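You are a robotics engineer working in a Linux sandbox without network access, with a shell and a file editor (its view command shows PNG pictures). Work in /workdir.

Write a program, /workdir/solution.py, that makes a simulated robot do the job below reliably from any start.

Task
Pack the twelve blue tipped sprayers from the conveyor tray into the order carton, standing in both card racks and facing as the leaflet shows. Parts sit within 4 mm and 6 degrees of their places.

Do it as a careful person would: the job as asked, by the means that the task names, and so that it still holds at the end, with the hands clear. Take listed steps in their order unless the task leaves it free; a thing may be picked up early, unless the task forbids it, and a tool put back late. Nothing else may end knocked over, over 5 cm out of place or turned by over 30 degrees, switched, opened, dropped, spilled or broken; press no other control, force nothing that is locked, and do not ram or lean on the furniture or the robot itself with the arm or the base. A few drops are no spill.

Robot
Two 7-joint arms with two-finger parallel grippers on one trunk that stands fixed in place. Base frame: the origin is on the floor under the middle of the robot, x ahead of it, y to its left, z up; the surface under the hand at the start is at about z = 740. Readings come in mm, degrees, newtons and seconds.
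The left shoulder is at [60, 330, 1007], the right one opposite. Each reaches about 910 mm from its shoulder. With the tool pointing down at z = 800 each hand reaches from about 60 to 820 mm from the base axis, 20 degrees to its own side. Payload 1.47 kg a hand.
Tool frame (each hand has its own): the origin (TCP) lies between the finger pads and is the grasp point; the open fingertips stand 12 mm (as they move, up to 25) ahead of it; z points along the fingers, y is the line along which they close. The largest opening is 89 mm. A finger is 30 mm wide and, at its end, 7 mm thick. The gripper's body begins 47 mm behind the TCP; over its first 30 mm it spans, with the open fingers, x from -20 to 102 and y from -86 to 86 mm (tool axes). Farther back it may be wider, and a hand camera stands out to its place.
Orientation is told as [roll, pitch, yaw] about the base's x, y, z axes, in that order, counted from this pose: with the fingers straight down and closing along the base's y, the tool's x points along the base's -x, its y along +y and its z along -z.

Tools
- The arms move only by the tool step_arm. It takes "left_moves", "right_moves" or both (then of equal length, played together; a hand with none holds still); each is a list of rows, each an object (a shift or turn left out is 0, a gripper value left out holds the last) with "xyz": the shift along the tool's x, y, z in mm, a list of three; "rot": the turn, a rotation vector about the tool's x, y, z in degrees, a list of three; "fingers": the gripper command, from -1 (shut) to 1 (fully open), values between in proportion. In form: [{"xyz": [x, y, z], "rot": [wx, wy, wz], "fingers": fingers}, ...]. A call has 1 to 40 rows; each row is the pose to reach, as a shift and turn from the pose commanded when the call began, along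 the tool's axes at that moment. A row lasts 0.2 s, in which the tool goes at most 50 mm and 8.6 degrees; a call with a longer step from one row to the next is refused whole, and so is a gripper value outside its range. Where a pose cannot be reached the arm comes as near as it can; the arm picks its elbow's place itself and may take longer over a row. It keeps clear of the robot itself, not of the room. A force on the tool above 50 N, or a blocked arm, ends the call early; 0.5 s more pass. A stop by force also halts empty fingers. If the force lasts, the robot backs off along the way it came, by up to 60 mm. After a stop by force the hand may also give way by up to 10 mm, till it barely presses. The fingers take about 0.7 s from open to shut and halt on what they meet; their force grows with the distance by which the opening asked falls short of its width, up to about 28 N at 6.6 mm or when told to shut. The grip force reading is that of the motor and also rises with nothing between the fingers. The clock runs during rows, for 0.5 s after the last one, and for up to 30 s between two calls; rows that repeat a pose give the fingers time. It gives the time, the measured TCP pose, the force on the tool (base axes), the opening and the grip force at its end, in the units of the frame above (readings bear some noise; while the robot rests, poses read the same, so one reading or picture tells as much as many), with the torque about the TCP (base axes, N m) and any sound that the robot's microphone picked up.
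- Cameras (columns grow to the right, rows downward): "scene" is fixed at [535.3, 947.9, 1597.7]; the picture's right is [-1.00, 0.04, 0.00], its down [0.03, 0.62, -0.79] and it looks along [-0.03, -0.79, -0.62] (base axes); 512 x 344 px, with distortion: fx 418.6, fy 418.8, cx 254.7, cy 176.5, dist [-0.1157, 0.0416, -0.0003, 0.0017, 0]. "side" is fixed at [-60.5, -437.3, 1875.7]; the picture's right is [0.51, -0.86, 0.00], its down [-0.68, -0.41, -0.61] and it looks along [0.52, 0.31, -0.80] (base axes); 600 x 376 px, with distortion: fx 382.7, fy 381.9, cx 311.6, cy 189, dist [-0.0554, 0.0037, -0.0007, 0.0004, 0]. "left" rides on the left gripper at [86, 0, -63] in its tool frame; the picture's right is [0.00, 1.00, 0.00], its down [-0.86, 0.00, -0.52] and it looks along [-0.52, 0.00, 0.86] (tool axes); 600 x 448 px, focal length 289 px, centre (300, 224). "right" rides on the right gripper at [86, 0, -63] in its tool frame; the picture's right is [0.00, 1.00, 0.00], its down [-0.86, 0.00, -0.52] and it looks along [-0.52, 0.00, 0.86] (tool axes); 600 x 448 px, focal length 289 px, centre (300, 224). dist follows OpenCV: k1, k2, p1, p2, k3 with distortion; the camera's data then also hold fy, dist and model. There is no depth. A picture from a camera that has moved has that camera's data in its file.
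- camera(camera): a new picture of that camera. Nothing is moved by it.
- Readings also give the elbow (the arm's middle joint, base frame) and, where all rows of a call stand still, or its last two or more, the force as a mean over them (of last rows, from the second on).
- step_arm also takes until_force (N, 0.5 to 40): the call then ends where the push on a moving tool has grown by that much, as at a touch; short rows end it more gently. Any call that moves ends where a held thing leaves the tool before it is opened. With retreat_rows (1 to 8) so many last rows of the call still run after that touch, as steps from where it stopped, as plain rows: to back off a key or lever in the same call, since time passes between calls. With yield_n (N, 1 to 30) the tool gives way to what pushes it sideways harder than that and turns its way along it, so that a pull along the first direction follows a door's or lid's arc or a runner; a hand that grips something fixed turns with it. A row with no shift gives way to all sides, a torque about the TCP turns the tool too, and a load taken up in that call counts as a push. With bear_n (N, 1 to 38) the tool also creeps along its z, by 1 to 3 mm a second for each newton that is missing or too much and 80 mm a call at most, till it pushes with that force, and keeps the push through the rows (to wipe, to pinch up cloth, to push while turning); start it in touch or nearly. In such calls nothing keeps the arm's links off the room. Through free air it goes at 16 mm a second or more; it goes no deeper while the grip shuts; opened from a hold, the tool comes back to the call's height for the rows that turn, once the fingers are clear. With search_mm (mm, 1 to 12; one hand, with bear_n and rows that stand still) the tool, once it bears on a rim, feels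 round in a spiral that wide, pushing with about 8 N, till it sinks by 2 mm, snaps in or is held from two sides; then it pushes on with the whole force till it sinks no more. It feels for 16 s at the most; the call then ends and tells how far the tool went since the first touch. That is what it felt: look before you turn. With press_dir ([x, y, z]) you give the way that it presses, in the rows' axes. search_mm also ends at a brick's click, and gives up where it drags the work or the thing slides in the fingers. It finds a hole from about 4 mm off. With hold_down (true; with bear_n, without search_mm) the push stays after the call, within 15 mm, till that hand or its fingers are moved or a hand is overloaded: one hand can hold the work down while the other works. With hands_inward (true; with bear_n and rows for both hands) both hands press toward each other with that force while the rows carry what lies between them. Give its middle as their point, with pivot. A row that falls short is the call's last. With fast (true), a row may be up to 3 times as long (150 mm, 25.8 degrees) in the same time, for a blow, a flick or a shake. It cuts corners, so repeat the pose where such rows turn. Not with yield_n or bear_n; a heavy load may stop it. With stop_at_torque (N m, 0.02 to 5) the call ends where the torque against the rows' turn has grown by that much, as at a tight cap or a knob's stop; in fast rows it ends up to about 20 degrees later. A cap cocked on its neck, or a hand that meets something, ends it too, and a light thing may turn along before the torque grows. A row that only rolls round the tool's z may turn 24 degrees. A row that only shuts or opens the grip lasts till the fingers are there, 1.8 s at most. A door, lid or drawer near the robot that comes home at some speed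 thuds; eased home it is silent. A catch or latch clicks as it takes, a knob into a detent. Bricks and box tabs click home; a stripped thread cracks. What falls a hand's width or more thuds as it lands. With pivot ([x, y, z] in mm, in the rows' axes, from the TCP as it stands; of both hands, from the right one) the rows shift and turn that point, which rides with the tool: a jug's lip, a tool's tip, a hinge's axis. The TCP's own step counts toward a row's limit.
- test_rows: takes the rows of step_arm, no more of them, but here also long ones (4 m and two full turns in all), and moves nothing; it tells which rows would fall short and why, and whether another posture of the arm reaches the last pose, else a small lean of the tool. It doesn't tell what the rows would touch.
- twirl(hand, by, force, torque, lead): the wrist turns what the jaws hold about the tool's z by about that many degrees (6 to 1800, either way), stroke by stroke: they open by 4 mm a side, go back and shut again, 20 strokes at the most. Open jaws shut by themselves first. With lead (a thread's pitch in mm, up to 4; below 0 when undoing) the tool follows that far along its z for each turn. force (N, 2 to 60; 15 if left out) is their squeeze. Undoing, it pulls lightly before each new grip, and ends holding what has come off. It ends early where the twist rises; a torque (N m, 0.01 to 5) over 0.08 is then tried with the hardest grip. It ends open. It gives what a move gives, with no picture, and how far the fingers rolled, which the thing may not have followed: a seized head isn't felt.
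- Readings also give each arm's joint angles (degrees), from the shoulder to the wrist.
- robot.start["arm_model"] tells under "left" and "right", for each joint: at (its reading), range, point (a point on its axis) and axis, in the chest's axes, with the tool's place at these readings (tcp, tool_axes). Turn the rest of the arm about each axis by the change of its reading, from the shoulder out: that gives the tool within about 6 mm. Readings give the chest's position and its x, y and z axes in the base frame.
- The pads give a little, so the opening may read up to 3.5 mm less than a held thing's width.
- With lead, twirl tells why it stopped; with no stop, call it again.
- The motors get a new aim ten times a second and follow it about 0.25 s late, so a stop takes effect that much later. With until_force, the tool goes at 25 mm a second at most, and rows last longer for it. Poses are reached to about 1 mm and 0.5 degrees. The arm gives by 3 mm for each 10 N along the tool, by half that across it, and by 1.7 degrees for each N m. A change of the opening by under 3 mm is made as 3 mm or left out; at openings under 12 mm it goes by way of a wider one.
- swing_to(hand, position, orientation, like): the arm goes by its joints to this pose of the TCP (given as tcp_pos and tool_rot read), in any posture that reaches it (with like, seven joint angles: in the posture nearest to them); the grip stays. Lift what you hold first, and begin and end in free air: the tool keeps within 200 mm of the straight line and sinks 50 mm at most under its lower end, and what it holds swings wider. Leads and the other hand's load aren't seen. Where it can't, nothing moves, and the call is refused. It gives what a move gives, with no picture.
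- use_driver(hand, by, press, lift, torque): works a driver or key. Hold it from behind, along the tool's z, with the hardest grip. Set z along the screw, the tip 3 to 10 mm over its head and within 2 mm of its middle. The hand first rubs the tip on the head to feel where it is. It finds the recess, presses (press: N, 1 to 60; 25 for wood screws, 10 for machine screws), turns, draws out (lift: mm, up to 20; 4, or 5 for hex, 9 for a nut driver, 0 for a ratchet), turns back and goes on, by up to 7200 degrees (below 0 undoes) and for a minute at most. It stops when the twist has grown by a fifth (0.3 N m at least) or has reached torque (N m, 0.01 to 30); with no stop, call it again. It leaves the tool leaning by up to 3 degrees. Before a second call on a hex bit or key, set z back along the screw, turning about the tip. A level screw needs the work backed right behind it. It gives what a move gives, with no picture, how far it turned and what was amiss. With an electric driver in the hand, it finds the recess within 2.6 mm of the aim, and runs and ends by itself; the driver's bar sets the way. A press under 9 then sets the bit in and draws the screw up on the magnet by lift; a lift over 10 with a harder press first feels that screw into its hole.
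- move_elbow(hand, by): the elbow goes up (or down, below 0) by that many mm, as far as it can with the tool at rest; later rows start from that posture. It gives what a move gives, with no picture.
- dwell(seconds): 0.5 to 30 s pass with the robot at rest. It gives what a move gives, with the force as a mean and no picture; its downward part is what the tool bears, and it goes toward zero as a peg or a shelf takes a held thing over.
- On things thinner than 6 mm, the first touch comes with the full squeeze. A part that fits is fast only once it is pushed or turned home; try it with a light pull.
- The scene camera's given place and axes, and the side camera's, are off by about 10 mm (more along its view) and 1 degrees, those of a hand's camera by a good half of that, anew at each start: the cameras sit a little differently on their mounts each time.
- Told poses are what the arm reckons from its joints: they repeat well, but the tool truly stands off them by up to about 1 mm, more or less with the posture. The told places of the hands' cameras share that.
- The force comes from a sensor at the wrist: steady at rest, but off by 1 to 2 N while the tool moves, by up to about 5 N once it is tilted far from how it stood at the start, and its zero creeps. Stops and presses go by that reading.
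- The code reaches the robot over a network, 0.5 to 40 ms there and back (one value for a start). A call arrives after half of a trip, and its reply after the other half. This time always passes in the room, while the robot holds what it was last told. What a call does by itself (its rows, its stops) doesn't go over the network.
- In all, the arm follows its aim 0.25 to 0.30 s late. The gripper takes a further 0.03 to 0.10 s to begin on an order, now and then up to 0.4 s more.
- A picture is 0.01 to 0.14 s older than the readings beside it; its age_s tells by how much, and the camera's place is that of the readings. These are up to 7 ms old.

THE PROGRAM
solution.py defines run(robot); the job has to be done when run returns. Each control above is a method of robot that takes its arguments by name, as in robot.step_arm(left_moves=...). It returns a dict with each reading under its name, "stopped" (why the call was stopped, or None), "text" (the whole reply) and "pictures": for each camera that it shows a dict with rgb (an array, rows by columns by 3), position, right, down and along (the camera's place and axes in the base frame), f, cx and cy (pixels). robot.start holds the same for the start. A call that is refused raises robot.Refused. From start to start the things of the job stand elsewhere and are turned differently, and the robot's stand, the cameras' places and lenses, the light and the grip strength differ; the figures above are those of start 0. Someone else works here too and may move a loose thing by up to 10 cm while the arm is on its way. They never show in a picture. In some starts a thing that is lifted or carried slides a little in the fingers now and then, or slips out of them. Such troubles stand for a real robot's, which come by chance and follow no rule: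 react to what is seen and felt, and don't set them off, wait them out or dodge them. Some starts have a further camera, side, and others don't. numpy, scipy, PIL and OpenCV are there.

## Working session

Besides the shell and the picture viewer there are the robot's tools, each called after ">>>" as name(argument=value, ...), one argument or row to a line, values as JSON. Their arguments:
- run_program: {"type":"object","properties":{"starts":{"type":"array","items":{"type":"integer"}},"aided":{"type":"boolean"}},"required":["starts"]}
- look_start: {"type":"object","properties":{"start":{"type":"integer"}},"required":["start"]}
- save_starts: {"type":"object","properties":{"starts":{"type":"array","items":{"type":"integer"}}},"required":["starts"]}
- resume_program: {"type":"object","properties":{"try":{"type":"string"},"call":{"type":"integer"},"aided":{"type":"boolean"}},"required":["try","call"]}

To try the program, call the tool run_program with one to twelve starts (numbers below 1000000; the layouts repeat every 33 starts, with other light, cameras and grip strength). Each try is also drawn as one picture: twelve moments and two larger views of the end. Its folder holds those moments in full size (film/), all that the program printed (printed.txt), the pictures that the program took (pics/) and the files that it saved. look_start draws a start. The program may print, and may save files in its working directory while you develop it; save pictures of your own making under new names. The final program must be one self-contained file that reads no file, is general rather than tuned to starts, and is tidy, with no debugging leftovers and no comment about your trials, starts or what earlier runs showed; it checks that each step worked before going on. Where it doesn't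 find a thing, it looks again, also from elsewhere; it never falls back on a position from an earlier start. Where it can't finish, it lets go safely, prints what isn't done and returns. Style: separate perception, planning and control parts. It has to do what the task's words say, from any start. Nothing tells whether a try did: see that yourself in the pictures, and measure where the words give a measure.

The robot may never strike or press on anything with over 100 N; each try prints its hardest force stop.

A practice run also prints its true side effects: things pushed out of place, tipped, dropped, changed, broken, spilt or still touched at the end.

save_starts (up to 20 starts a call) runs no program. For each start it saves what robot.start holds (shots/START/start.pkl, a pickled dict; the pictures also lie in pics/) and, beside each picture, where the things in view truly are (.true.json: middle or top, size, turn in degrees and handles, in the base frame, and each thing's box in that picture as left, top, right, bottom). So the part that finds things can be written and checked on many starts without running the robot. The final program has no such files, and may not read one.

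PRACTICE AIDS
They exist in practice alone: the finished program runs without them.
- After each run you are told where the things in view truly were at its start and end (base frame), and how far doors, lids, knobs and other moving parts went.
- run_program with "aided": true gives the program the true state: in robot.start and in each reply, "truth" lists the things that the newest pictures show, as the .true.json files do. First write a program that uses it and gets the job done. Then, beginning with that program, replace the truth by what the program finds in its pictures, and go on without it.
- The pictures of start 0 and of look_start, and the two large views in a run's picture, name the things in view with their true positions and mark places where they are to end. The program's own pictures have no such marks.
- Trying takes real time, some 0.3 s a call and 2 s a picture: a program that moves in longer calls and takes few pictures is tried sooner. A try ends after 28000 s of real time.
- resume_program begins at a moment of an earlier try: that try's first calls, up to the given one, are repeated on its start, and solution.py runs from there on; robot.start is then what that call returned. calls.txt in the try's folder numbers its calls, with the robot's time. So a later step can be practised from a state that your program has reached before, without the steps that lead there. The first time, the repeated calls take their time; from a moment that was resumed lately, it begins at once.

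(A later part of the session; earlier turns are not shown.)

```bash
cd /workdir; ls; wc -l src/*.py; cat build.py
```

```text
build.py
core.py
dev
mont.py
pics
runs
shots
solution.py
src
start0
tools_sum.py
  127 src/a_head.py
  365 src/b_vision.py
  135 src/c_sprayer.py
  157 src/d_plan.py
  100 src/e_arm.py
  309 src/f_job.py
 1193 total
import glob,sys
src=''.join(open(f).read() for f in sorted(glob.glob('/workdir/src/*.py'))).rstrip()+'\n'
open('/workdir/core.py','w').write(src)
if len(sys.argv)>1: open('/workdir/solution.py','w').write(src+''.join('\n\n'+open(f).read() for f in sys.argv[1:] if f!='final'))
```

```bash
cd /workdir; cat src/a_head.py src/b_vision.py
```

```text
"""Packs twelve blue tipped sprayers into the order carton, as the leaflet shows.

The two card racks go into the carton side by side; six sprayers then stand in the far half with
their tips to the robot's left, and six in the near half with their tips to its right.

Lengths are in mm and angles in degrees. A pose is a 4 x 4 matrix in the robot's base frame.
"""
import itertools

import cv2
import numpy as np
from scipy import ndimage
from scipy.spatial.transform import Rotation

# ======================================================================================
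# Shapes of the things and of the robot
# ======================================================================================

TABLE_Z = 740.0
TRAY_DECK_Z = 850.0

# Carton: origin in the middle of its floor, x along its length.
CARTON_FLOOR_Z = 746.0
CARTON_HALF = (161.0, 97.5)
CARTON_WALL_HEIGHT = (139.0, 146.0)          # end walls, side walls

# Rack: origin in the middle of its deck, x along its length. A card tab stands across the middle.
RACK_HEIGHT = 74.0
RACK_HALF = (158.0, 47.0)
RACK_SLOT_Y = 48.5
TAB_HEIGHT = 64.0
HOLES = np.array([[-131, 8, 0], [-82.5, 8, 0], [-34, 8, 0],
                  [34, -8, 0], [82.5, -8, 0], [131, -8, 0]], float)
RECESS_RADIUS = 16.3
RECESS_DEPTH = 4.0

# Sprayer: origin in the middle of the collar's foot, x toward the tip.
# Head and nozzle are given by their cross sections: x, half width, bottom, top.
HEAD = np.array([[-30.1, 11.0, 28.5, 57.6], [-21.6, 13.4, 23.4, 62.2],
                 [3.3, 14.1, 23.0, 61.0], [17.2, 11.1, 33.0, 58.1]])
NOZZLE = np.array([[17.2, 8.5, 36.4, 53.2], [43.5, 8.8, 36.2, 53.5], [46.2, 6.5, 37.5, 51.3]])
COLLAR_RADIUS = 15.0
TUBE_LENGTH = 62.0

# Robot.
SHOULDER = {"left": np.array([60.0, 330.0, 1007.0]), "right": np.array([60.0, -330.0, 1007.0])}
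FULL_OPENING = 89.0
CAMERA_IN_TOOL = np.array([[0.0, -0.856, -0.517, 86.0], [1.0, 0.0, 0.0, 0.0],
                           [0.0, -0.517, 0.856, -63.5], [0.0, 0.0, 0.0, 1.0]])


# ======================================================================================
# Geometry
# ======================================================================================

def shift(x=0.0, y=0.0, z=0.0):
    pose = np.eye(4)
    pose[:3, 3] = x, y, z
    return pose


def twist(vector):
    """The pose given by a shift and a rotation vector."""
    pose = shift(*vector[:3])
    pose[:3, :3] = cv2.Rodrigues(np.radians(np.asarray(vector[3:6], float)))[0]
    return pose


def turn(axis, angle):
    return twist([0, 0, 0] + [angle * (axis == name) for name in "xyz"])


def upright(x, y, z, yaw=0.0):
    return shift(x, y, z) @ turn("z", yaw)


def inverse(pose):
    return np.linalg.inv(pose)


def carry(pose, points):
    """Points moved by a pose, or by each of a stack of poses."""
    points = np.asarray(points, float)
    moved = points @ np.swapaxes(pose[..., :3, :3], -1, -2)
    return moved + (pose[..., None, :3, 3] if points.ndim > 1 else pose[..., :3, 3])


def wrap(angle, period=360.0):
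    return (angle + period / 2) % period - period / 2


def yaw_of(pose):
    return np.degrees(np.arctan2(pose[1, 0], pose[0, 0]))


def tilt_of(pose):
    return np.degrees(np.arccos(np.clip(pose[2, 2], -1, 1)))


def gap(a, b):
    """Distance and angle between two poses."""
    step = inverse(a) @ b
    return np.linalg.norm(step[:3, 3]), np.degrees(Rotation.from_matrix(step[:3, :3]).magnitude())


def flat_distance(a, b):
    return np.hypot(*(a[:2, 3] - b[:2, 3]))


def unit(vectors):
    return vectors / np.maximum(np.linalg.norm(vectors, axis=-1, keepdims=True), 1e-9)


def span(reach, step):
    """Values from -reach to reach."""
    count = int(round(reach / step))
    return np.arange(-count, count + 1) * float(step)


def varied(pose, pivot, xs=(0,), ys=(0,), zs=(0,), rolls=(0,), pitches=(0,), yaws=(0,)):
    """A stack of poses: this one, shifted and turned about the pivot in all the given ways."""
    turns = np.array([shift(*pivot) @ twist([0, 0, 0, *angles]) @ inverse(shift(*pivot))
                      for angles in itertools.product(rolls, pitches, yaws)])
    shifts = np.array([shift(*step) for step in itertools.product(xs, ys, zs)])
    return (pose @ shifts[:, None] @ turns[None]).reshape(-1, 4, 4)


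# ======================================================================================
# Perception: pictures and outlines
# ======================================================================================

def sample(image, pixels):
    """Values of an image between its pixels."""
    flat = (pixels.reshape(-1, 2) - 0.5).astype(np.float32)
    padded = np.pad(flat, ((0, -len(flat) % 1024 or 1024), (0, 0))).reshape(-1, 1024, 2)
    values = cv2.remap(image, padded, None, cv2.INTER_LINEAR, borderMode=cv2.BORDER_REPLICATE)
    return values.reshape((-1,) + image.shape[2:])[:len(flat)].reshape(pixels.shape[:-1] + image.shape[2:])


def ramp(values, low, high):
    return np.clip((values - low) / (high - low), 0, 1)


def boxed(low, high):
    """A box as the planes (normal, offset) that bound it."""
    return np.vstack([np.c_[np.eye(3), high], np.c_[-np.eye(3), -np.asarray(low, float)]])


def hidden_by(solids, points, eye):
    """Which points lie behind one of these convex solids, seen from the eye."""
    solids = np.asarray(solids)
    outside = np.einsum("spk,nk->nsp", solids[..., :3], points) - solids[..., 3]
    closing = np.einsum("spk,nk->nsp", solids[..., :3], unit(eye - points))
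    crossing = -outside / np.where(np.abs(closing) < 1e-9, 1e-9, closing)
    enter = np.where(closing <= -1e-9, crossing, 0.0).max(axis=2)
    leave = np.where(closing > -1e-9, crossing, np.inf).min(axis=2)
    far = np.linalg.norm(eye - points, axis=1)[:, None]
    return (np.minimum(leave, far) - np.maximum(enter, 0.0) > 0.5).any(axis=1)


class View:
    """One picture of a hand camera. `mount` is the camera's true place against its told one."""

    def __init__(self, picture, tool, opening, mount):
        self.told = np.eye(4)
        axes = np.column_stack([picture["right"], picture["down"], picture["along"]])
        self.told[:3, :3] = Rotation.from_matrix(axes).as_matrix()
        self.told[:3, 3] = picture["position"]
        self.tool = tool
        self.mount = mount
        self.opening = opening
        self.focal = picture["f"]
        self.centre = np.array([picture["cx"], picture["cy"]], float)
        rgb = cv2.GaussianBlur(np.asarray(picture["rgb"], np.float32), (0, 0), 0.6)
        self.size = np.array(rgb.shape[1::-1])
        red, green, blue = cv2.split(rgb)
        self.layers = {"colour": rgb / 255, "light": np.log(rgb.mean(axis=2) + 15),
                       "blue": (blue - (red + green) / 2) / 255}
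        self.blue = (ramp((blue - np.maximum(red, green)) / (blue + 12), 0.22, 0.34)
                     * ramp((red - green) / (blue + 12), -0.16, -0.08))
        self.white = (ramp(rgb.min(axis=2), 60, 130) * (1 - self.blue)
                      * ramp((blue - np.maximum(red, green)) / (blue + 12), -0.2, -0.08))

    @property
    def camera(self):
        return self.told @ self.mount

    def pixels(self, points):
        """Where points that are given in the camera's frame show."""
        return points[..., :2] / np.maximum(points[..., 2:], 1.0) * self.focal + self.centre

    def project(self, points):
        return self.pixels(carry(inverse(self.camera), points))

    def inside(self, pixels, margin=3):
        return ((pixels > margin) & (pixels < self.size - margin)).all(axis=-1)

    def behind_fingers(self, points):
        half = self.opening / 2 + 1.5
        solids = []
        for side in (1, -1):
            for x, outer, z in ((16, 14, (-26, 19)), (15, 36, (-60, -13))):
                low, high = sorted((side * half, side * (half + outer)))
                solids.append(boxed([-x, low, z[0]], [x, high, z[1]]))
        to_tool = inverse(self.tool)
        return hidden_by(solids, carry(to_tool, points), (to_tool @ self.camera)[:3, 3])

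    def shows(self, points):
        return self.inside(self.project(points)) & ~self.behind_fingers(points)

    def from_above(self, image, xs, ys, z):
        """An image as it would look from straight above, if all lay at the height z."""
        grid = np.stack(np.broadcast_arrays(xs[:, None], ys[None, :], z), axis=-1)
        pixels = self.project(grid.reshape(-1, 3)).reshape(len(xs), len(ys), 2)
        return sample(image, pixels), self.inside(pixels)


class Outline:
    """Points on the edges of a thing, in its own frame, as one view may show them.

    `sides` point to the side of each edge where the layer is higher; the layer "colour" takes any
    change of colour as an edge.
    """
    WEAKEST = {"light": 0.06, "blue": 0.05, "colour": 0.05}

    def __init__(self, view, layer, points, tangents, sides):
        self.view, self.layer = view, layer
        self.points, self.tangents, self.sides = points, tangents, sides
        self.normals = self.marks = self.found = None

    def keep(self, chosen):
        return Outline(self.view, self.layer, self.points[chosen], self.tangents[chosen], self.sides[chosen])

    def in_picture(self, to_camera):
        """Pixels of the points, and the edges' normals there."""
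        pixels, ahead, beside = (self.view.pixels(carry(to_camera, self.points + step))
                                 for step in (0.0, self.tangents, self.sides))
        normals = unit(ahead - pixels)[..., ::-1] * [1, -1]
        flip = np.where((normals * (beside - pixels)).sum(axis=-1) < 0, -1, 1)
        return pixels, normals * flip[..., None]

    def strength(self, change):
        return np.linalg.norm(change, axis=-1) / np.sqrt(2) if self.layer == "colour" else change

    def contrast(self, to_cameras, width):
        """For each of many poses, how well each point lies on an edge, from -1 to 1."""
        pixels, normals = self.in_picture(to_cameras)
        image = self.view.layers[self.layer]
        change = sample(image, pixels + width * normals) - sample(image, pixels - width * normals)
        return np.clip(self.strength(change) / (4 * self.WEAKEST[self.layer]), -1, 1) * self.view.inside(pixels)

    def search(self, to_camera, reach):
        """Marks the strongest edge within `reach` pixels of each point."""
        pixels, self.normals = self.in_picture(to_camera)
        steps = span(reach + 1.5, 0.5)
        line = pixels[:, None] + steps[:, None] * self.normals[:, None]
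        along = self.normals[:, None, ::-1] * [1, -1]
        profile = sum(sample(self.view.layers[self.layer], line + k * along) for k in (-1, 0, 1)) / 3
        edge = self.strength(profile[:, 4:] - profile[:, :-4])
        steps = steps[2:-2]
        peak = (edge[:, 1:-1] >= edge[:, :-2]) & (edge[:, 1:-1] > edge[:, 2:])
        worth = peak * edge[:, 1:-1] / (1 + (steps[1:-1] / reach) ** 2)
        rows, best = np.arange(len(edge)), worth.argmax(axis=1) + 1
        before, top, after = (edge[rows, best + k] for k in (-1, 0, 1))
        fine = np.clip((before - after) / np.minimum(before - 2 * top + after, -1e-9) / 2, -1, 1)
        self.marks = pixels + (steps[best] + fine / 2)[:, None] * self.normals
        self.found = peak[rows, best - 1] & (top > self.WEAKEST[self.layer]) & self.view.inside(self.marks)

    def misses(self, to_camera):
        """Distances in pixels between the points and their marks."""
        return ((self.view.pixels(carry(to_camera, self.points)) - self.marks) * self.normals).sum(axis=1)


def solve_marks(outlines, to_cameras, values, spread, scale, rounds=3):
    """Robust least squares: the values for which to_cameras(values) lays the outlines on their marks.

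    `spread` is how far each value is expected to lie from zero. Also gives the share of points that fit.
    """
    def misses(trial):
        return np.concatenate([outline.misses(pose) for outline, pose in zip(outlines, to_cameras(trial))])

    found = np.concatenate([outline.found for outline in outlines])
    prior = np.diag(1 / np.square(spread))
    for _ in range(rounds):
        now = misses(values)
        slope = np.column_stack([(misses(values + 0.01 * step) - now) / 0.01 for step in np.eye(len(values))])
        weighted = slope.T * found / (1 + (now / scale) ** 2) * 4
        values = values - np.linalg.solve(weighted @ slope + prior, weighted @ now + prior @ values)
    return values, np.mean(found & (np.abs(misses(values)) < 0.8))


def fit_pose(outlines, guess, spread, reaches, pivot=(0, 0, 0)):
    """Lays the outlines of one thing on the pictures' edges. Gives its pose and the share that fits.

    `spread` is the guess's uncertainty along and about the thing's own axes through the pivot.
    """
    outlines = [outline for outline in outlines if len(outline.points)]
    if sum(len(outline.points) for outline in outlines) < 12:
        return guess, 0.0
    before, after = guess @ shift(*pivot), inverse(shift(*pivot))
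    cameras = [inverse(outline.view.camera) @ before for outline in outlines]

    def to_cameras(trial):
        step = twist(trial) @ after
        return [camera @ step for camera in cameras]

    values, share = np.zeros(6), 0.0
    for reach in reaches:
        for outline, pose in zip(outlines, to_cameras(values)):
            outline.search(pose, reach)
        values, share = solve_marks(outlines, to_cameras, values, np.maximum(spread, 1e-3), max(0.35, reach / 4))
    return before @ twist(values) @ after, share


def peaks(score, least, apart):
    """Indices of the local maxima of a map, best first."""
    rows, columns = np.nonzero((score >= least) & (score == ndimage.maximum_filter(score, apart)))
    order = np.argsort(-score[rows, columns])
    return rows[order], columns[order]


def line_points(start, end, step, margin=1.0):
    """Evenly spaced points on a line, and its direction at each."""
    start, end = np.asarray(start, float), np.asarray(end, float)
    length = np.linalg.norm(end - start)
    count = max(1, int(round((length - 2 * margin) / step)))
    places = margin + (np.arange(count) + 0.5) / count * (length - 2 * margin)
    direction = (end - start) / length
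    return start + places[:, None] * direction, np.tile(direction, (count, 1))


# ======================================================================================
# Perception: racks, carton and the cameras' mounts
# ======================================================================================

ON_A_LEVEL = (5, 5, 0, 0, 0, 3)


def hole_outline(view, rack, holes=range(6)):
    """The rims of a rack's recesses, as far as the view shows them."""
    angles = np.radians(np.arange(0, 360, 10))
    out = np.column_stack([np.cos(angles), np.sin(angles), 0 * angles])
    sides = np.tile(out, (len(holes), 1))
    points = np.repeat(HOLES[list(holes)], len(out), axis=0) + RECESS_RADIUS * sides
    outline = Outline(view, "light", points, np.cross([0, 0, 1], sides), sides)
    tab = boxed([-3, -RACK_HALF[1], 0], [3, RACK_HALF[1], TAB_HEIGHT + 2])
    eye = (inverse(rack) @ view.camera)[:3, 3]
    return outline.keep(view.shows(carry(rack, points)) & ~hidden_by([tab], points, eye))


def holes_matched(outline, rack):
    """The holes of which most of the rim lies on its marks."""
    fits = outline.found & (np.abs(outline.misses(inverse(outline.view.camera) @ rack)) < 0.8)
    owners = np.abs(outline.points[fits, :1] - HOLES[:, 0]).argmin(axis=1)
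    return np.flatnonzero(np.bincount(owners, minlength=len(HOLES)) >= 20)


def find_holes(view, deck_z):
    """Middles of the dark round recesses that the view shows at this height."""
    xs, ys = np.arange(250, 1000, 2.0), np.arange(-900, 500, 2.0)
    light, seen = view.from_above(view.layers["light"], xs, ys, deck_z)
    radius = np.hypot(*np.meshgrid(span(24, 2), span(24, 2)))
    means, variance = [], 0.002
    for low, high in ((9, 14), (19, 23)):
        ring = ((radius >= low) & (radius <= high)).astype(np.float32)
        ring /= ring.sum()
        means.append(cv2.filter2D(light, -1, ring))
        variance = variance + cv2.filter2D(light * light, -1, ring) - means[-1] ** 2
    score = (means[1] - means[0]) / np.sqrt(np.maximum(variance, 0.002))
    rows, columns = peaks(score * ndimage.minimum_filter(seen, 15), 0.9, 15)
    return np.column_stack([xs[rows], ys[columns]])[:40]


def match_holes(holes, deck_z):
    """The rack pose that explains most of the holes, and which holes these are."""
    best, pose, used = 0.0, None, []
    for i, j in itertools.permutations(range(len(holes)), 2):
        seen = holes[j] - holes[i]
        for a, b in ((0, 5), (0, 4), (1, 4), (0, 3)):
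            model = (HOLES[b] - HOLES[a])[:2]
            if abs(np.hypot(*seen) / np.hypot(*model) - 1) > 0.06:
                continue
            yaw = np.degrees(np.arctan2(seen[1], seen[0]) - np.arctan2(model[1], model[0]))
            trial = upright(*(holes[i] + holes[j]) / 2, deck_z, yaw) @ shift(*-(HOLES[a] + HOLES[b]) / 2)
            distances = np.linalg.norm(carry(trial, HOLES)[:, None, :2] - holes, axis=2)
            near = distances.min(axis=1) < 8
            worth = near.sum() - distances.min(axis=1)[near].mean() / 10
            if near.sum() >= 4 and worth > best:
                best, pose, used = worth, trial, distances.argmin(axis=1)[near]
    return pose, used


def find_racks(view, deck_z, spread=ON_A_LEVEL):
    """Poses and outlines of the empty racks whose decks lie at this height."""
    holes, racks = find_holes(view, deck_z), []
    while True:
        guess, used = match_holes(holes, deck_z)
        if guess is None:
            return racks
        holes = np.delete(holes, used, axis=0)
        guess = upright(*guess[:3, 3], wrap(yaw_of(guess), 180))
        outline = hole_outline(view, guess)
        pose, share = fit_pose([outline], guess, spread, (5, 4, 2.5, 1.5, 1.5))
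        if share > 0.5 and len(holes_matched(outline, pose)) >= 4:
            racks.append((pose, outline))


def refit_rack(view, rack, holes):
    """A lying rack's pose, measured anew on some empty holes, or None. The first must be seen."""
    for holes in (holes, holes[:1]):
        outline = hole_outline(view, rack, holes)
        if len(outline.points) >= 20:
            poses = varied(rack, (0, 0, 0), xs=span(8, 1), ys=span(6, 1))
            guess = poses[outline.contrast(inverse(view.camera) @ poses, 1.5).mean(axis=1).argmax()]
            pose, share = fit_pose([outline], guess, (3, 3, 0, 0, 0, 0.2), (2, 1.5, 1.5), HOLES[holes[0]])
            if share > 0.5 and holes[0] in holes_matched(outline, pose):
                return pose
    return None


def fit_held_rack(view, expected):
    """The pose of the rack whose tab is between the fingers, or None."""
    pinch = (0, 0, TAB_HEIGHT - 8)
    poses = varied(expected, pinch, xs=span(2, 2), ys=span(16, 2), zs=np.arange(-15, 7, 3), rolls=span(8, 4))
    contrast = hole_outline(view, expected).keep(slice(None, None, 2)).contrast(inverse(view.camera) @ poses, 3)
    for guess in poses[np.argsort(-contrast.sum(axis=1))[:3]]:
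        outline = hole_outline(view, guess)
        pose, share = fit_pose([outline], guess, (1, 5, 5, 4, 1, 1), (6, 4, 3, 2, 2), pinch)
        if share > 0.4:
            return pose
    return None


def find_mount(views, deck_z):
    """A hand camera's true place against its told one, from racks seen from several sides."""
    racks, outlines, owners = [], [], []
    for view in views:
        for pose, outline in find_racks(view, deck_z, (8, 8, 8, 1, 1, 3)):
            known = [k for k, rack in enumerate(racks)
                     if flat_distance(rack, pose) < 45 and abs(wrap(yaw_of(rack) - yaw_of(pose))) < 5]
            if not known:
                racks.append(upright(*pose[:2, 3], deck_z, yaw_of(pose)))
            owners.append(known[0] if known else len(racks) - 1)
            outlines.append(outline)
    if not owners or np.bincount(owners).max() < 4:
        return None

    def to_cameras(values):
        poses = [rack @ upright(x, y, 0, yaw) for rack, (x, y, yaw) in zip(racks, values[6:].reshape(-1, 3))]
        back = inverse(twist(values[:6]))
        return [back @ inverse(outline.view.told) @ poses[k] for outline, k in zip(outlines, owners)]

    spread = np.array([5, 5, 5, 0.6, 0.6, 0.6] + [20, 20, 3] * len(racks))
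    values, share = np.zeros(len(spread)), 0.0
    for scale in (10, 3, 1, 0.6):
        values, share = solve_marks(outlines, to_cameras, values, spread, scale)
    return twist(values[:6]) if share > 0.55 else None


def carton_outline(view):
    """The upper and lower edges of the carton's inner walls, which are darker than rim and floor."""
    parts = []
    for axis, side in itertools.product((0, 1), (1, -1)):
        out, along = side * np.eye(3)[axis], np.eye(3)[1 - axis]
        for height, lighter in ((0.0, -out), (CARTON_WALL_HEIGHT[axis], out)):
            middle = out * CARTON_HALF[axis] + [0, 0, height]
            reach = along * CARTON_HALF[1 - axis]
            points, tangents = line_points(middle - reach, middle + reach, 8, 10)
            parts.append((points, tangents, np.tile(lighter, (len(points), 1))))
    return Outline(view, "light", *map(np.vstack, zip(*parts)))


def spot_carton(view, xs, ys, width):
    """The place among xs and ys where the carton's outline fits best, and how well."""
    outline = carton_outline(view)
    outline = outline.keep(slice(None, None, 3))
    back = inverse(view.camera)
    scores = np.array([outline.contrast(np.array([back @ shift(x, y, CARTON_FLOOR_Z) for y in ys]), width).mean(axis=1)
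                       for x in xs])
    row, column = np.unravel_index(scores.argmax(), scores.shape)
    return shift(xs[row], ys[column], CARTON_FLOOR_Z), scores.max()


def fit_carton(view, near):
    """The empty carton's pose from a view from right above it, or None."""
    guess, _ = spot_carton(view, near[0, 3] + span(24, 1.5), near[1, 3] + span(24, 1.5), 1.5)
    outline = carton_outline(view)
    pose, share = fit_pose([outline.keep(view.shows(carry(guess, outline.points)))], guess,
                           (3, 3, 0, 0, 0, 1), (2.5, 2, 1.5, 1.5))
    return pose if share > 0.45 else None
```

```bash
cd /workdir; cat src/c_sprayer.py src/d_plan.py
```

```text
# ======================================================================================
# Perception: sprayers
# ======================================================================================

class Loft:
    """A body made of rectangular cross sections along x: its convex pieces and its edges."""

    def __init__(self, sections):
        rings = [np.array([[x, w, top], [x, w, low], [x, -w, low], [x, -w, top]]) for x, w, low, top in sections]
        caps = np.array([[-1.0, 0, 0], [1.0, 0, 0]])
        faces = [unit(np.cross(b - a, np.roll(a, -1, axis=0) - a)) for a, b in zip(rings, rings[1:])]
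        self.solids = [np.vstack([np.c_[normals, (normals * a).sum(axis=1)], np.c_[caps, [-a[0, 0], b[0, 0]]]])
                       for normals, a, b in zip(faces, rings, rings[1:])]
        edges = [(a[k], b[k], normals[k - 1], normals[k])
                 for normals, a, b in zip(faces, rings, rings[1:]) for k in range(4)]
        around = [np.tile(caps[0], (4, 1))] + faces + [np.tile(caps[1], (4, 1))]
        edges += [(ring[k], ring[(k + 1) % 4], around[i][k], around[i + 1][k])
                  for i, ring in enumerate(rings) for k in range(4)]
        parts = []
        for start, end, first, second in edges:
            points, tangents = line_points(start, end, 1.5, 0.8)
            parts.append((points, tangents, np.tile(first, (len(points), 1)), np.tile(second, (len(points), 1))))
        self.points, self.tangents, self.first, self.second = map(np.vstack, zip(*parts))
        self.top = np.array([[x, share * np.interp(x, sections[:, 0], sections[:, 1]),
                              np.interp(x, sections[:, 0], sections[:, 3])]
                             for x in np.linspace(sections[0, 0] + 4, sections[-1, 0] - 3, 8)
                             for share in (-0.75, 0, 0.75)])

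    def outline(self, view, layer, eye, up):
        """The contour as seen from the eye or, given the way up, the rim of the faces that the light falls on."""
        sight = unit(eye - self.points)
        facing = [(normals * sight).sum(axis=1) > 0 for normals in (self.first, self.second)]
        if up is not None:
            facing = [faces & (normals @ up > 0.6) for faces, normals in zip(facing, (self.first, self.second))]
        inward = -unit(self.first + self.second)
        return Outline(view, layer, self.points, self.tangents, inward).keep(facing[0] != facing[1])


HEAD_LOFT, NOZZLE_LOFT = Loft(HEAD), Loft(NOZZLE)
HEAD_MIDDLE = (0.0, 0.0, 53.0)
GOOD_FIT = 0.55


def sprayer_outlines(view, pose):
    """The contour of a sprayer's nozzle, where blue meets white, and the rim of its head's upper face."""
    eye = (inverse(pose) @ view.camera)[:3, 3]
    front, half_width = HEAD[-1, 0], NOZZLE[0, 1] - 1
    nozzle = NOZZLE_LOFT.outline(view, "blue", eye, None)
    head = HEAD_LOFT.outline(view, "colour", eye, pose[2, :3])
    height = NOZZLE[0, 3] if eye[0] > front else HEAD[-1, 3]
    points, tangents = line_points([front, -half_width, height], [front, half_width, height], 1.0)
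    outlines = [nozzle.keep(nozzle.points[:, 0] > front + 1), head.keep(head.points[:, 0] < front - 0.1),
                Outline(view, "blue", points, tangents, np.tile([1.0, 0, 0], (len(points), 1)))]
    solids = HEAD_LOFT.solids + NOZZLE_LOFT.solids
    return [outline.keep(view.shows(carry(pose, outline.points)) & ~hidden_by(solids, outline.points, eye))
            for outline in outlines]


def sprayer_colours(view, poses):
    """For each of many poses, how blue the nozzle's top and how white the head's top is, from 0 to 1."""
    to_cameras = inverse(view.camera) @ poses
    shares = []
    for image, loft in ((view.blue, NOZZLE_LOFT), (view.white, HEAD_LOFT)):
        pixels = view.pixels(carry(to_cameras, loft.top))
        shares.append((sample(image, pixels) * view.inside(pixels)).mean(axis=-1))
    return shares


def rank_sprayers(view, poses, width):
    """Poses that are turned much alike, sorted by how well colours and edges fit."""
    to_cameras = inverse(view.camera) @ poses
    score = sum(sprayer_colours(view, poses))
    for outline in sprayer_outlines(view, poses[len(poses) // 2]):
        if len(outline.points):
            contrast = outline.keep(slice(None, None, 2)).contrast(to_cameras, width)
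            score = score + contrast.mean(axis=1) * min(1.0, len(outline.points) / 40)
    return poses[np.argsort(-score)]


def refine_sprayer(view, guess, spread):
    """A sprayer's exact pose near the guess, and how well it fits, from 0 to 1."""
    pose, _ = fit_pose(sprayer_outlines(view, guess), guess, spread, (4, 3, 2), HEAD_MIDDLE)
    pose, share = fit_pose(sprayer_outlines(view, pose), pose, spread, (2, 1.5, 1.5), HEAD_MIDDLE)
    return pose, share * (min(sprayer_colours(view, pose)) > 0.5)


def fit_sprayer(view, poses, spread, width=2.0, tries=3):
    """The best fitting pose that the most promising of these poses lead to, and how well it fits."""
    fits = [refine_sprayer(view, pose, spread) for pose in rank_sprayers(view, poses, width)[:tries]]
    return max(fits, key=lambda fit: fit[1])


def fit_upright_sprayer(view, guess, reach=8):
    poses = varied(guess, HEAD_MIDDLE, xs=span(reach, 1), ys=span(reach, 1), yaws=span(9, 3))
    return fit_sprayer(view, poses, (3, 3, 0, 0, 0, 3))


def fit_held_sprayer(view, expected):
    """The pose of the sprayer between the fingers. It can only slide and turn in their plane."""
    poses = varied(expected, HEAD_MIDDLE, xs=span(8, 1), zs=np.arange(-18, 7, 2), pitches=span(12, 3))
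    return fit_sprayer(view, poses, (4, 0.5, 4, 0.1, 4, 0.3), tries=5)


def fit_sprayer_in_hole(view, seat):
    """The pose of a sprayer whose tube is in this hole: upright, or else leaning or turned."""
    pose, share = fit_upright_sprayer(view, seat, 5)
    if share > GOOD_FIT and flat_distance(pose, seat) < 2.5:
        return pose, share
    rough = varied(seat, (0, 0, 0), rolls=span(28, 4), pitches=span(28, 4), yaws=span(40, 10))
    rough[:, 2, 3] += COLLAR_RADIUS * np.sqrt(1 - np.minimum(rough[:, 2, 2], 1) ** 2)
    rough = rough[sum(sprayer_colours(view, rough)).argmax()]
    poses = varied(rough, HEAD_MIDDLE, xs=span(7, 1), ys=span(5, 1), yaws=span(12, 4))
    return max((pose, share), fit_sprayer(view, poses, (3, 3, 3, 4, 4, 4), tries=5), key=lambda fit: fit[1])


def find_upright_sprayers(view, foot_z, xs, ys):
    """Poses of the blue tipped sprayers that stand at this height within the given ranges of x and y."""
    xs, ys = np.arange(*xs, 2.0), np.arange(*ys, 2.0)
    blue, seen = view.from_above(view.blue, xs, ys, foot_z + NOZZLE[1, 3])
    blue = cv2.GaussianBlur(blue * seen, (0, 0), 4)
    nozzle_middle = (NOZZLE[:2, 0].mean(), 0, 0)
    sprayers = []
    for row, column in zip(*peaks(blue, 0.4, 17)):
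        centred = shift(xs[row], ys[column], foot_z) @ inverse(shift(*nozzle_middle))
        rough = varied(centred, nozzle_middle, xs=span(12, 3), ys=span(12, 3), yaws=np.arange(0, 360, 10))
        colours = sum(sprayer_colours(view, rough))
        yaws = np.array([yaw_of(pose) for pose in rough])
        first = colours.argmax()
        second = np.where(np.abs(wrap(yaws - yaws[first])) > 40, colours, 0).argmax()
        pose, share = max((fit_upright_sprayer(view, rough[k]) for k in (first, second)), key=lambda fit: fit[1])
        if share > GOOD_FIT and all(flat_distance(pose, other) > 25 for other in sprayers):
            sprayers.append(pose)
    return sprayers


# ======================================================================================
# Planning
# ======================================================================================

class Trouble(Exception):
    """A step did not work."""


class Dropped(Trouble):
    """The held thing has left the fingers."""


REACH = 643.0
FINGERS_DOWN = np.diag([1.0, -1.0, -1.0, 1.0])


def hand_pose(heading, lean):
    """Fingers down, the camera toward the heading, and the wrist leaning away from the camera."""
    return turn("z", heading) @ turn("y", -lean) @ FINGERS_DOWN


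SPRAYER_GRIP = shift(-7, 0, 58) @ hand_pose(0, 25)
TAB_GRIP_HEIGHT = 50.0
CARRY_TIP_Z = 935.0
HOME = {"left": (shift(440, 450, 1100) @ hand_pose(-90, 25), [0, -5, -10, 105, 25, 75, -95]),
        "right": (shift(440, -470, 1100) @ hand_pose(90, 25), [0, -5, 10, 105, 25, 75, -95])}


def stretch(hand, tool):
    """How far upper arm and forearm have to span for this pose of the tool."""
    axis = tool[:3, 2]
    wrist = tool[:3, 3] - 247 * axis - SHOULDER[hand]
    along = wrist @ axis
    return np.hypot(np.sqrt(wrist @ wrist - along ** 2) - 76, along)


def wrist_turn(hand, tool):
    """The angle between the camera's side of the hand and the way from the shoulder; it must stay below 165."""
    outward = tool[:2, 3] - SHOULDER[hand][:2]
    return abs(wrap(yaw_of(tool) - np.degrees(np.arctan2(outward[1], outward[0]))))


def within_reach(hand, tool):
    """The pose, moved level toward the shoulder as far as the reach demands."""
    inward = unit(np.append(SHOULDER[hand][:2] - tool[:2, 3], 0))
    for distance in range(0, 400, 4):
        if stretch(hand, shift(*distance * inward) @ tool) < REACH - 6:
            return shift(*distance * inward) @ tool
    raise Trouble("a pose is out of reach")


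def least_tilt(hand, tools):
    """The smallest tilt toward the robot at which all of tools(tilt) are within reach."""
    for tilt in np.arange(0, 40, 0.5):
        if all(stretch(hand, tool) <= REACH for tool in tools(tilt)):
            return tilt
    raise Trouble("a place is out of reach")


def tipped(pose, tilt, pivot):
    """The pose, tipped toward the robot about a point."""
    return shift(*pivot) @ turn("y", -tilt) @ inverse(shift(*pivot)) @ pose


def viewpoint(hand, x, y, z, heading, lean=25):
    """The tool's pose that brings the camera to a place, or as near to it as the arm reaches."""
    turned = hand_pose(heading, lean)
    return within_reach(hand, shift(*np.array([x, y, z]) - carry(turned, CAMERA_IN_TOOL[:3, 3])) @ turned)


def survey_points(hand, x, y, z):
    """Views of one spot from several sides, as needed to find a camera's mount."""
    side = 1 if hand == "right" else -1
    views = ((0, 0, 0, 90, 25), (-50, -40, -30, 45, 32), (30, 0, -20, 0, 12), (-60, 30, 0, -35, 25),
             (-20, -70, -50, 20, 25), (0, 50, -40, 105, 10))
    return [viewpoint(hand, x + dx, y + side * dy, z + dz, side * heading, lean) for dx, dy, dz, heading, lean in views]


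def plan_rack_grip(rack, slot):
    """How to hold a rack, as the tool's pose in its frame, and how far to tilt the hand to get at it."""
    best = None
    for heading, lean in itertools.product((90, -90), (0, 8, 16, 24)):
        grip = shift(0, 0, TAB_GRIP_HEIGHT) @ hand_pose(heading, lean)
        if wrist_turn("right", rack @ grip) > 150 or stretch("right", shift(0, 0, 15) @ slot @ grip) > REACH:
            continue
        try:
            tilt = least_tilt("right", lambda t: [shift(0, 0, up) @ rack_grip(rack, grip, t) for up in (0, 45)])
        except Trouble:
            continue
        cost = tilt + lean / 20 + (heading < 0)
        if best is None or cost < best[0]:
            best = cost, grip, tilt
    if best is None:
        raise Trouble("a rack is out of reach")
    return best[1:]


def rack_grip(rack, grip, tilt):
    return tipped(rack @ grip, tilt, (rack @ grip)[:3, 3])


def in_hole(seat, tilt, lift=0.0):
    """A sprayer on its seat, tipped toward the robot about its collar's edge and drawn up along its tube."""
    return tipped(seat, tilt, seat[:3, 3] - [COLLAR_RADIUS, 0, 0]) @ shift(0, 0, lift)


def tool_in_hole(hand, seat, held, lift):
    """The tool's pose for a held sprayer that is drawn up from its seat, tipped no more than the reach demands."""
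    def tool(tilt):
        return in_hole(seat, tilt, lift) @ inverse(held)

    return tool(max(least_tilt(hand, lambda tilt: [tool(tilt)]), tilt_at_seat(hand, seat, inverse(held))))


def tool_aloft(hand, seat, held, tip_z):
    """The tool's pose for a held sprayer with its tube's tip at this height above the seat."""
    tip = np.append(seat[:2, 3], tip_z)

    def tool(tilt):
        return tipped(upright(*tip + [0, 0, TUBE_LENGTH], yaw_of(seat)), tilt, tip) @ inverse(held)

    return tool(least_tilt(hand, lambda tilt: [tool(tilt)]))


def around_head(sprayer, grip, tilt):
    """The tool's pose with the tilted, open fingers on either side of a standing sprayer's head."""
    return tipped(sprayer @ grip, tilt, carry(sprayer, HEAD_MIDDLE))


def tilt_at_seat(hand, sprayer, grip):
    return least_tilt(hand, lambda tilt: [around_head(sprayer, grip, tilt) @ shift(0, 0, -up) for up in (0, 25)])


def opening_around_head(tilt, play):
    return 2 * HEAD[:, 1].max() + 21 * np.sin(np.radians(tilt)) + 2 * play


def packing_order():
    """The places as (rack, hole, heading): the far half with the tips to the left, then the near half."""
    return ([(rack, hole, 90) for hole in (5, 4, 3) for rack in (0, 1)]
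            + [(rack, hole, -90) for hole in (2, 1, 0) for rack in (1, 0)])


# The left hand takes every sprayer from the tray. Those for the far half it hands on by way of this place.
RELAY = (0, 1, 0)


def seat_of(rack, hole, heading):
    return rack @ upright(*HOLES[hole] - [0, 0, RECESS_DEPTH], heading)


def ring(radius, count):
    """Level shifts all around a place."""
    angles = np.radians(np.arange(count) * 360 / count)
    return [shift(radius * np.cos(angle), radius * np.sin(angle), 0) for angle in angles]
```

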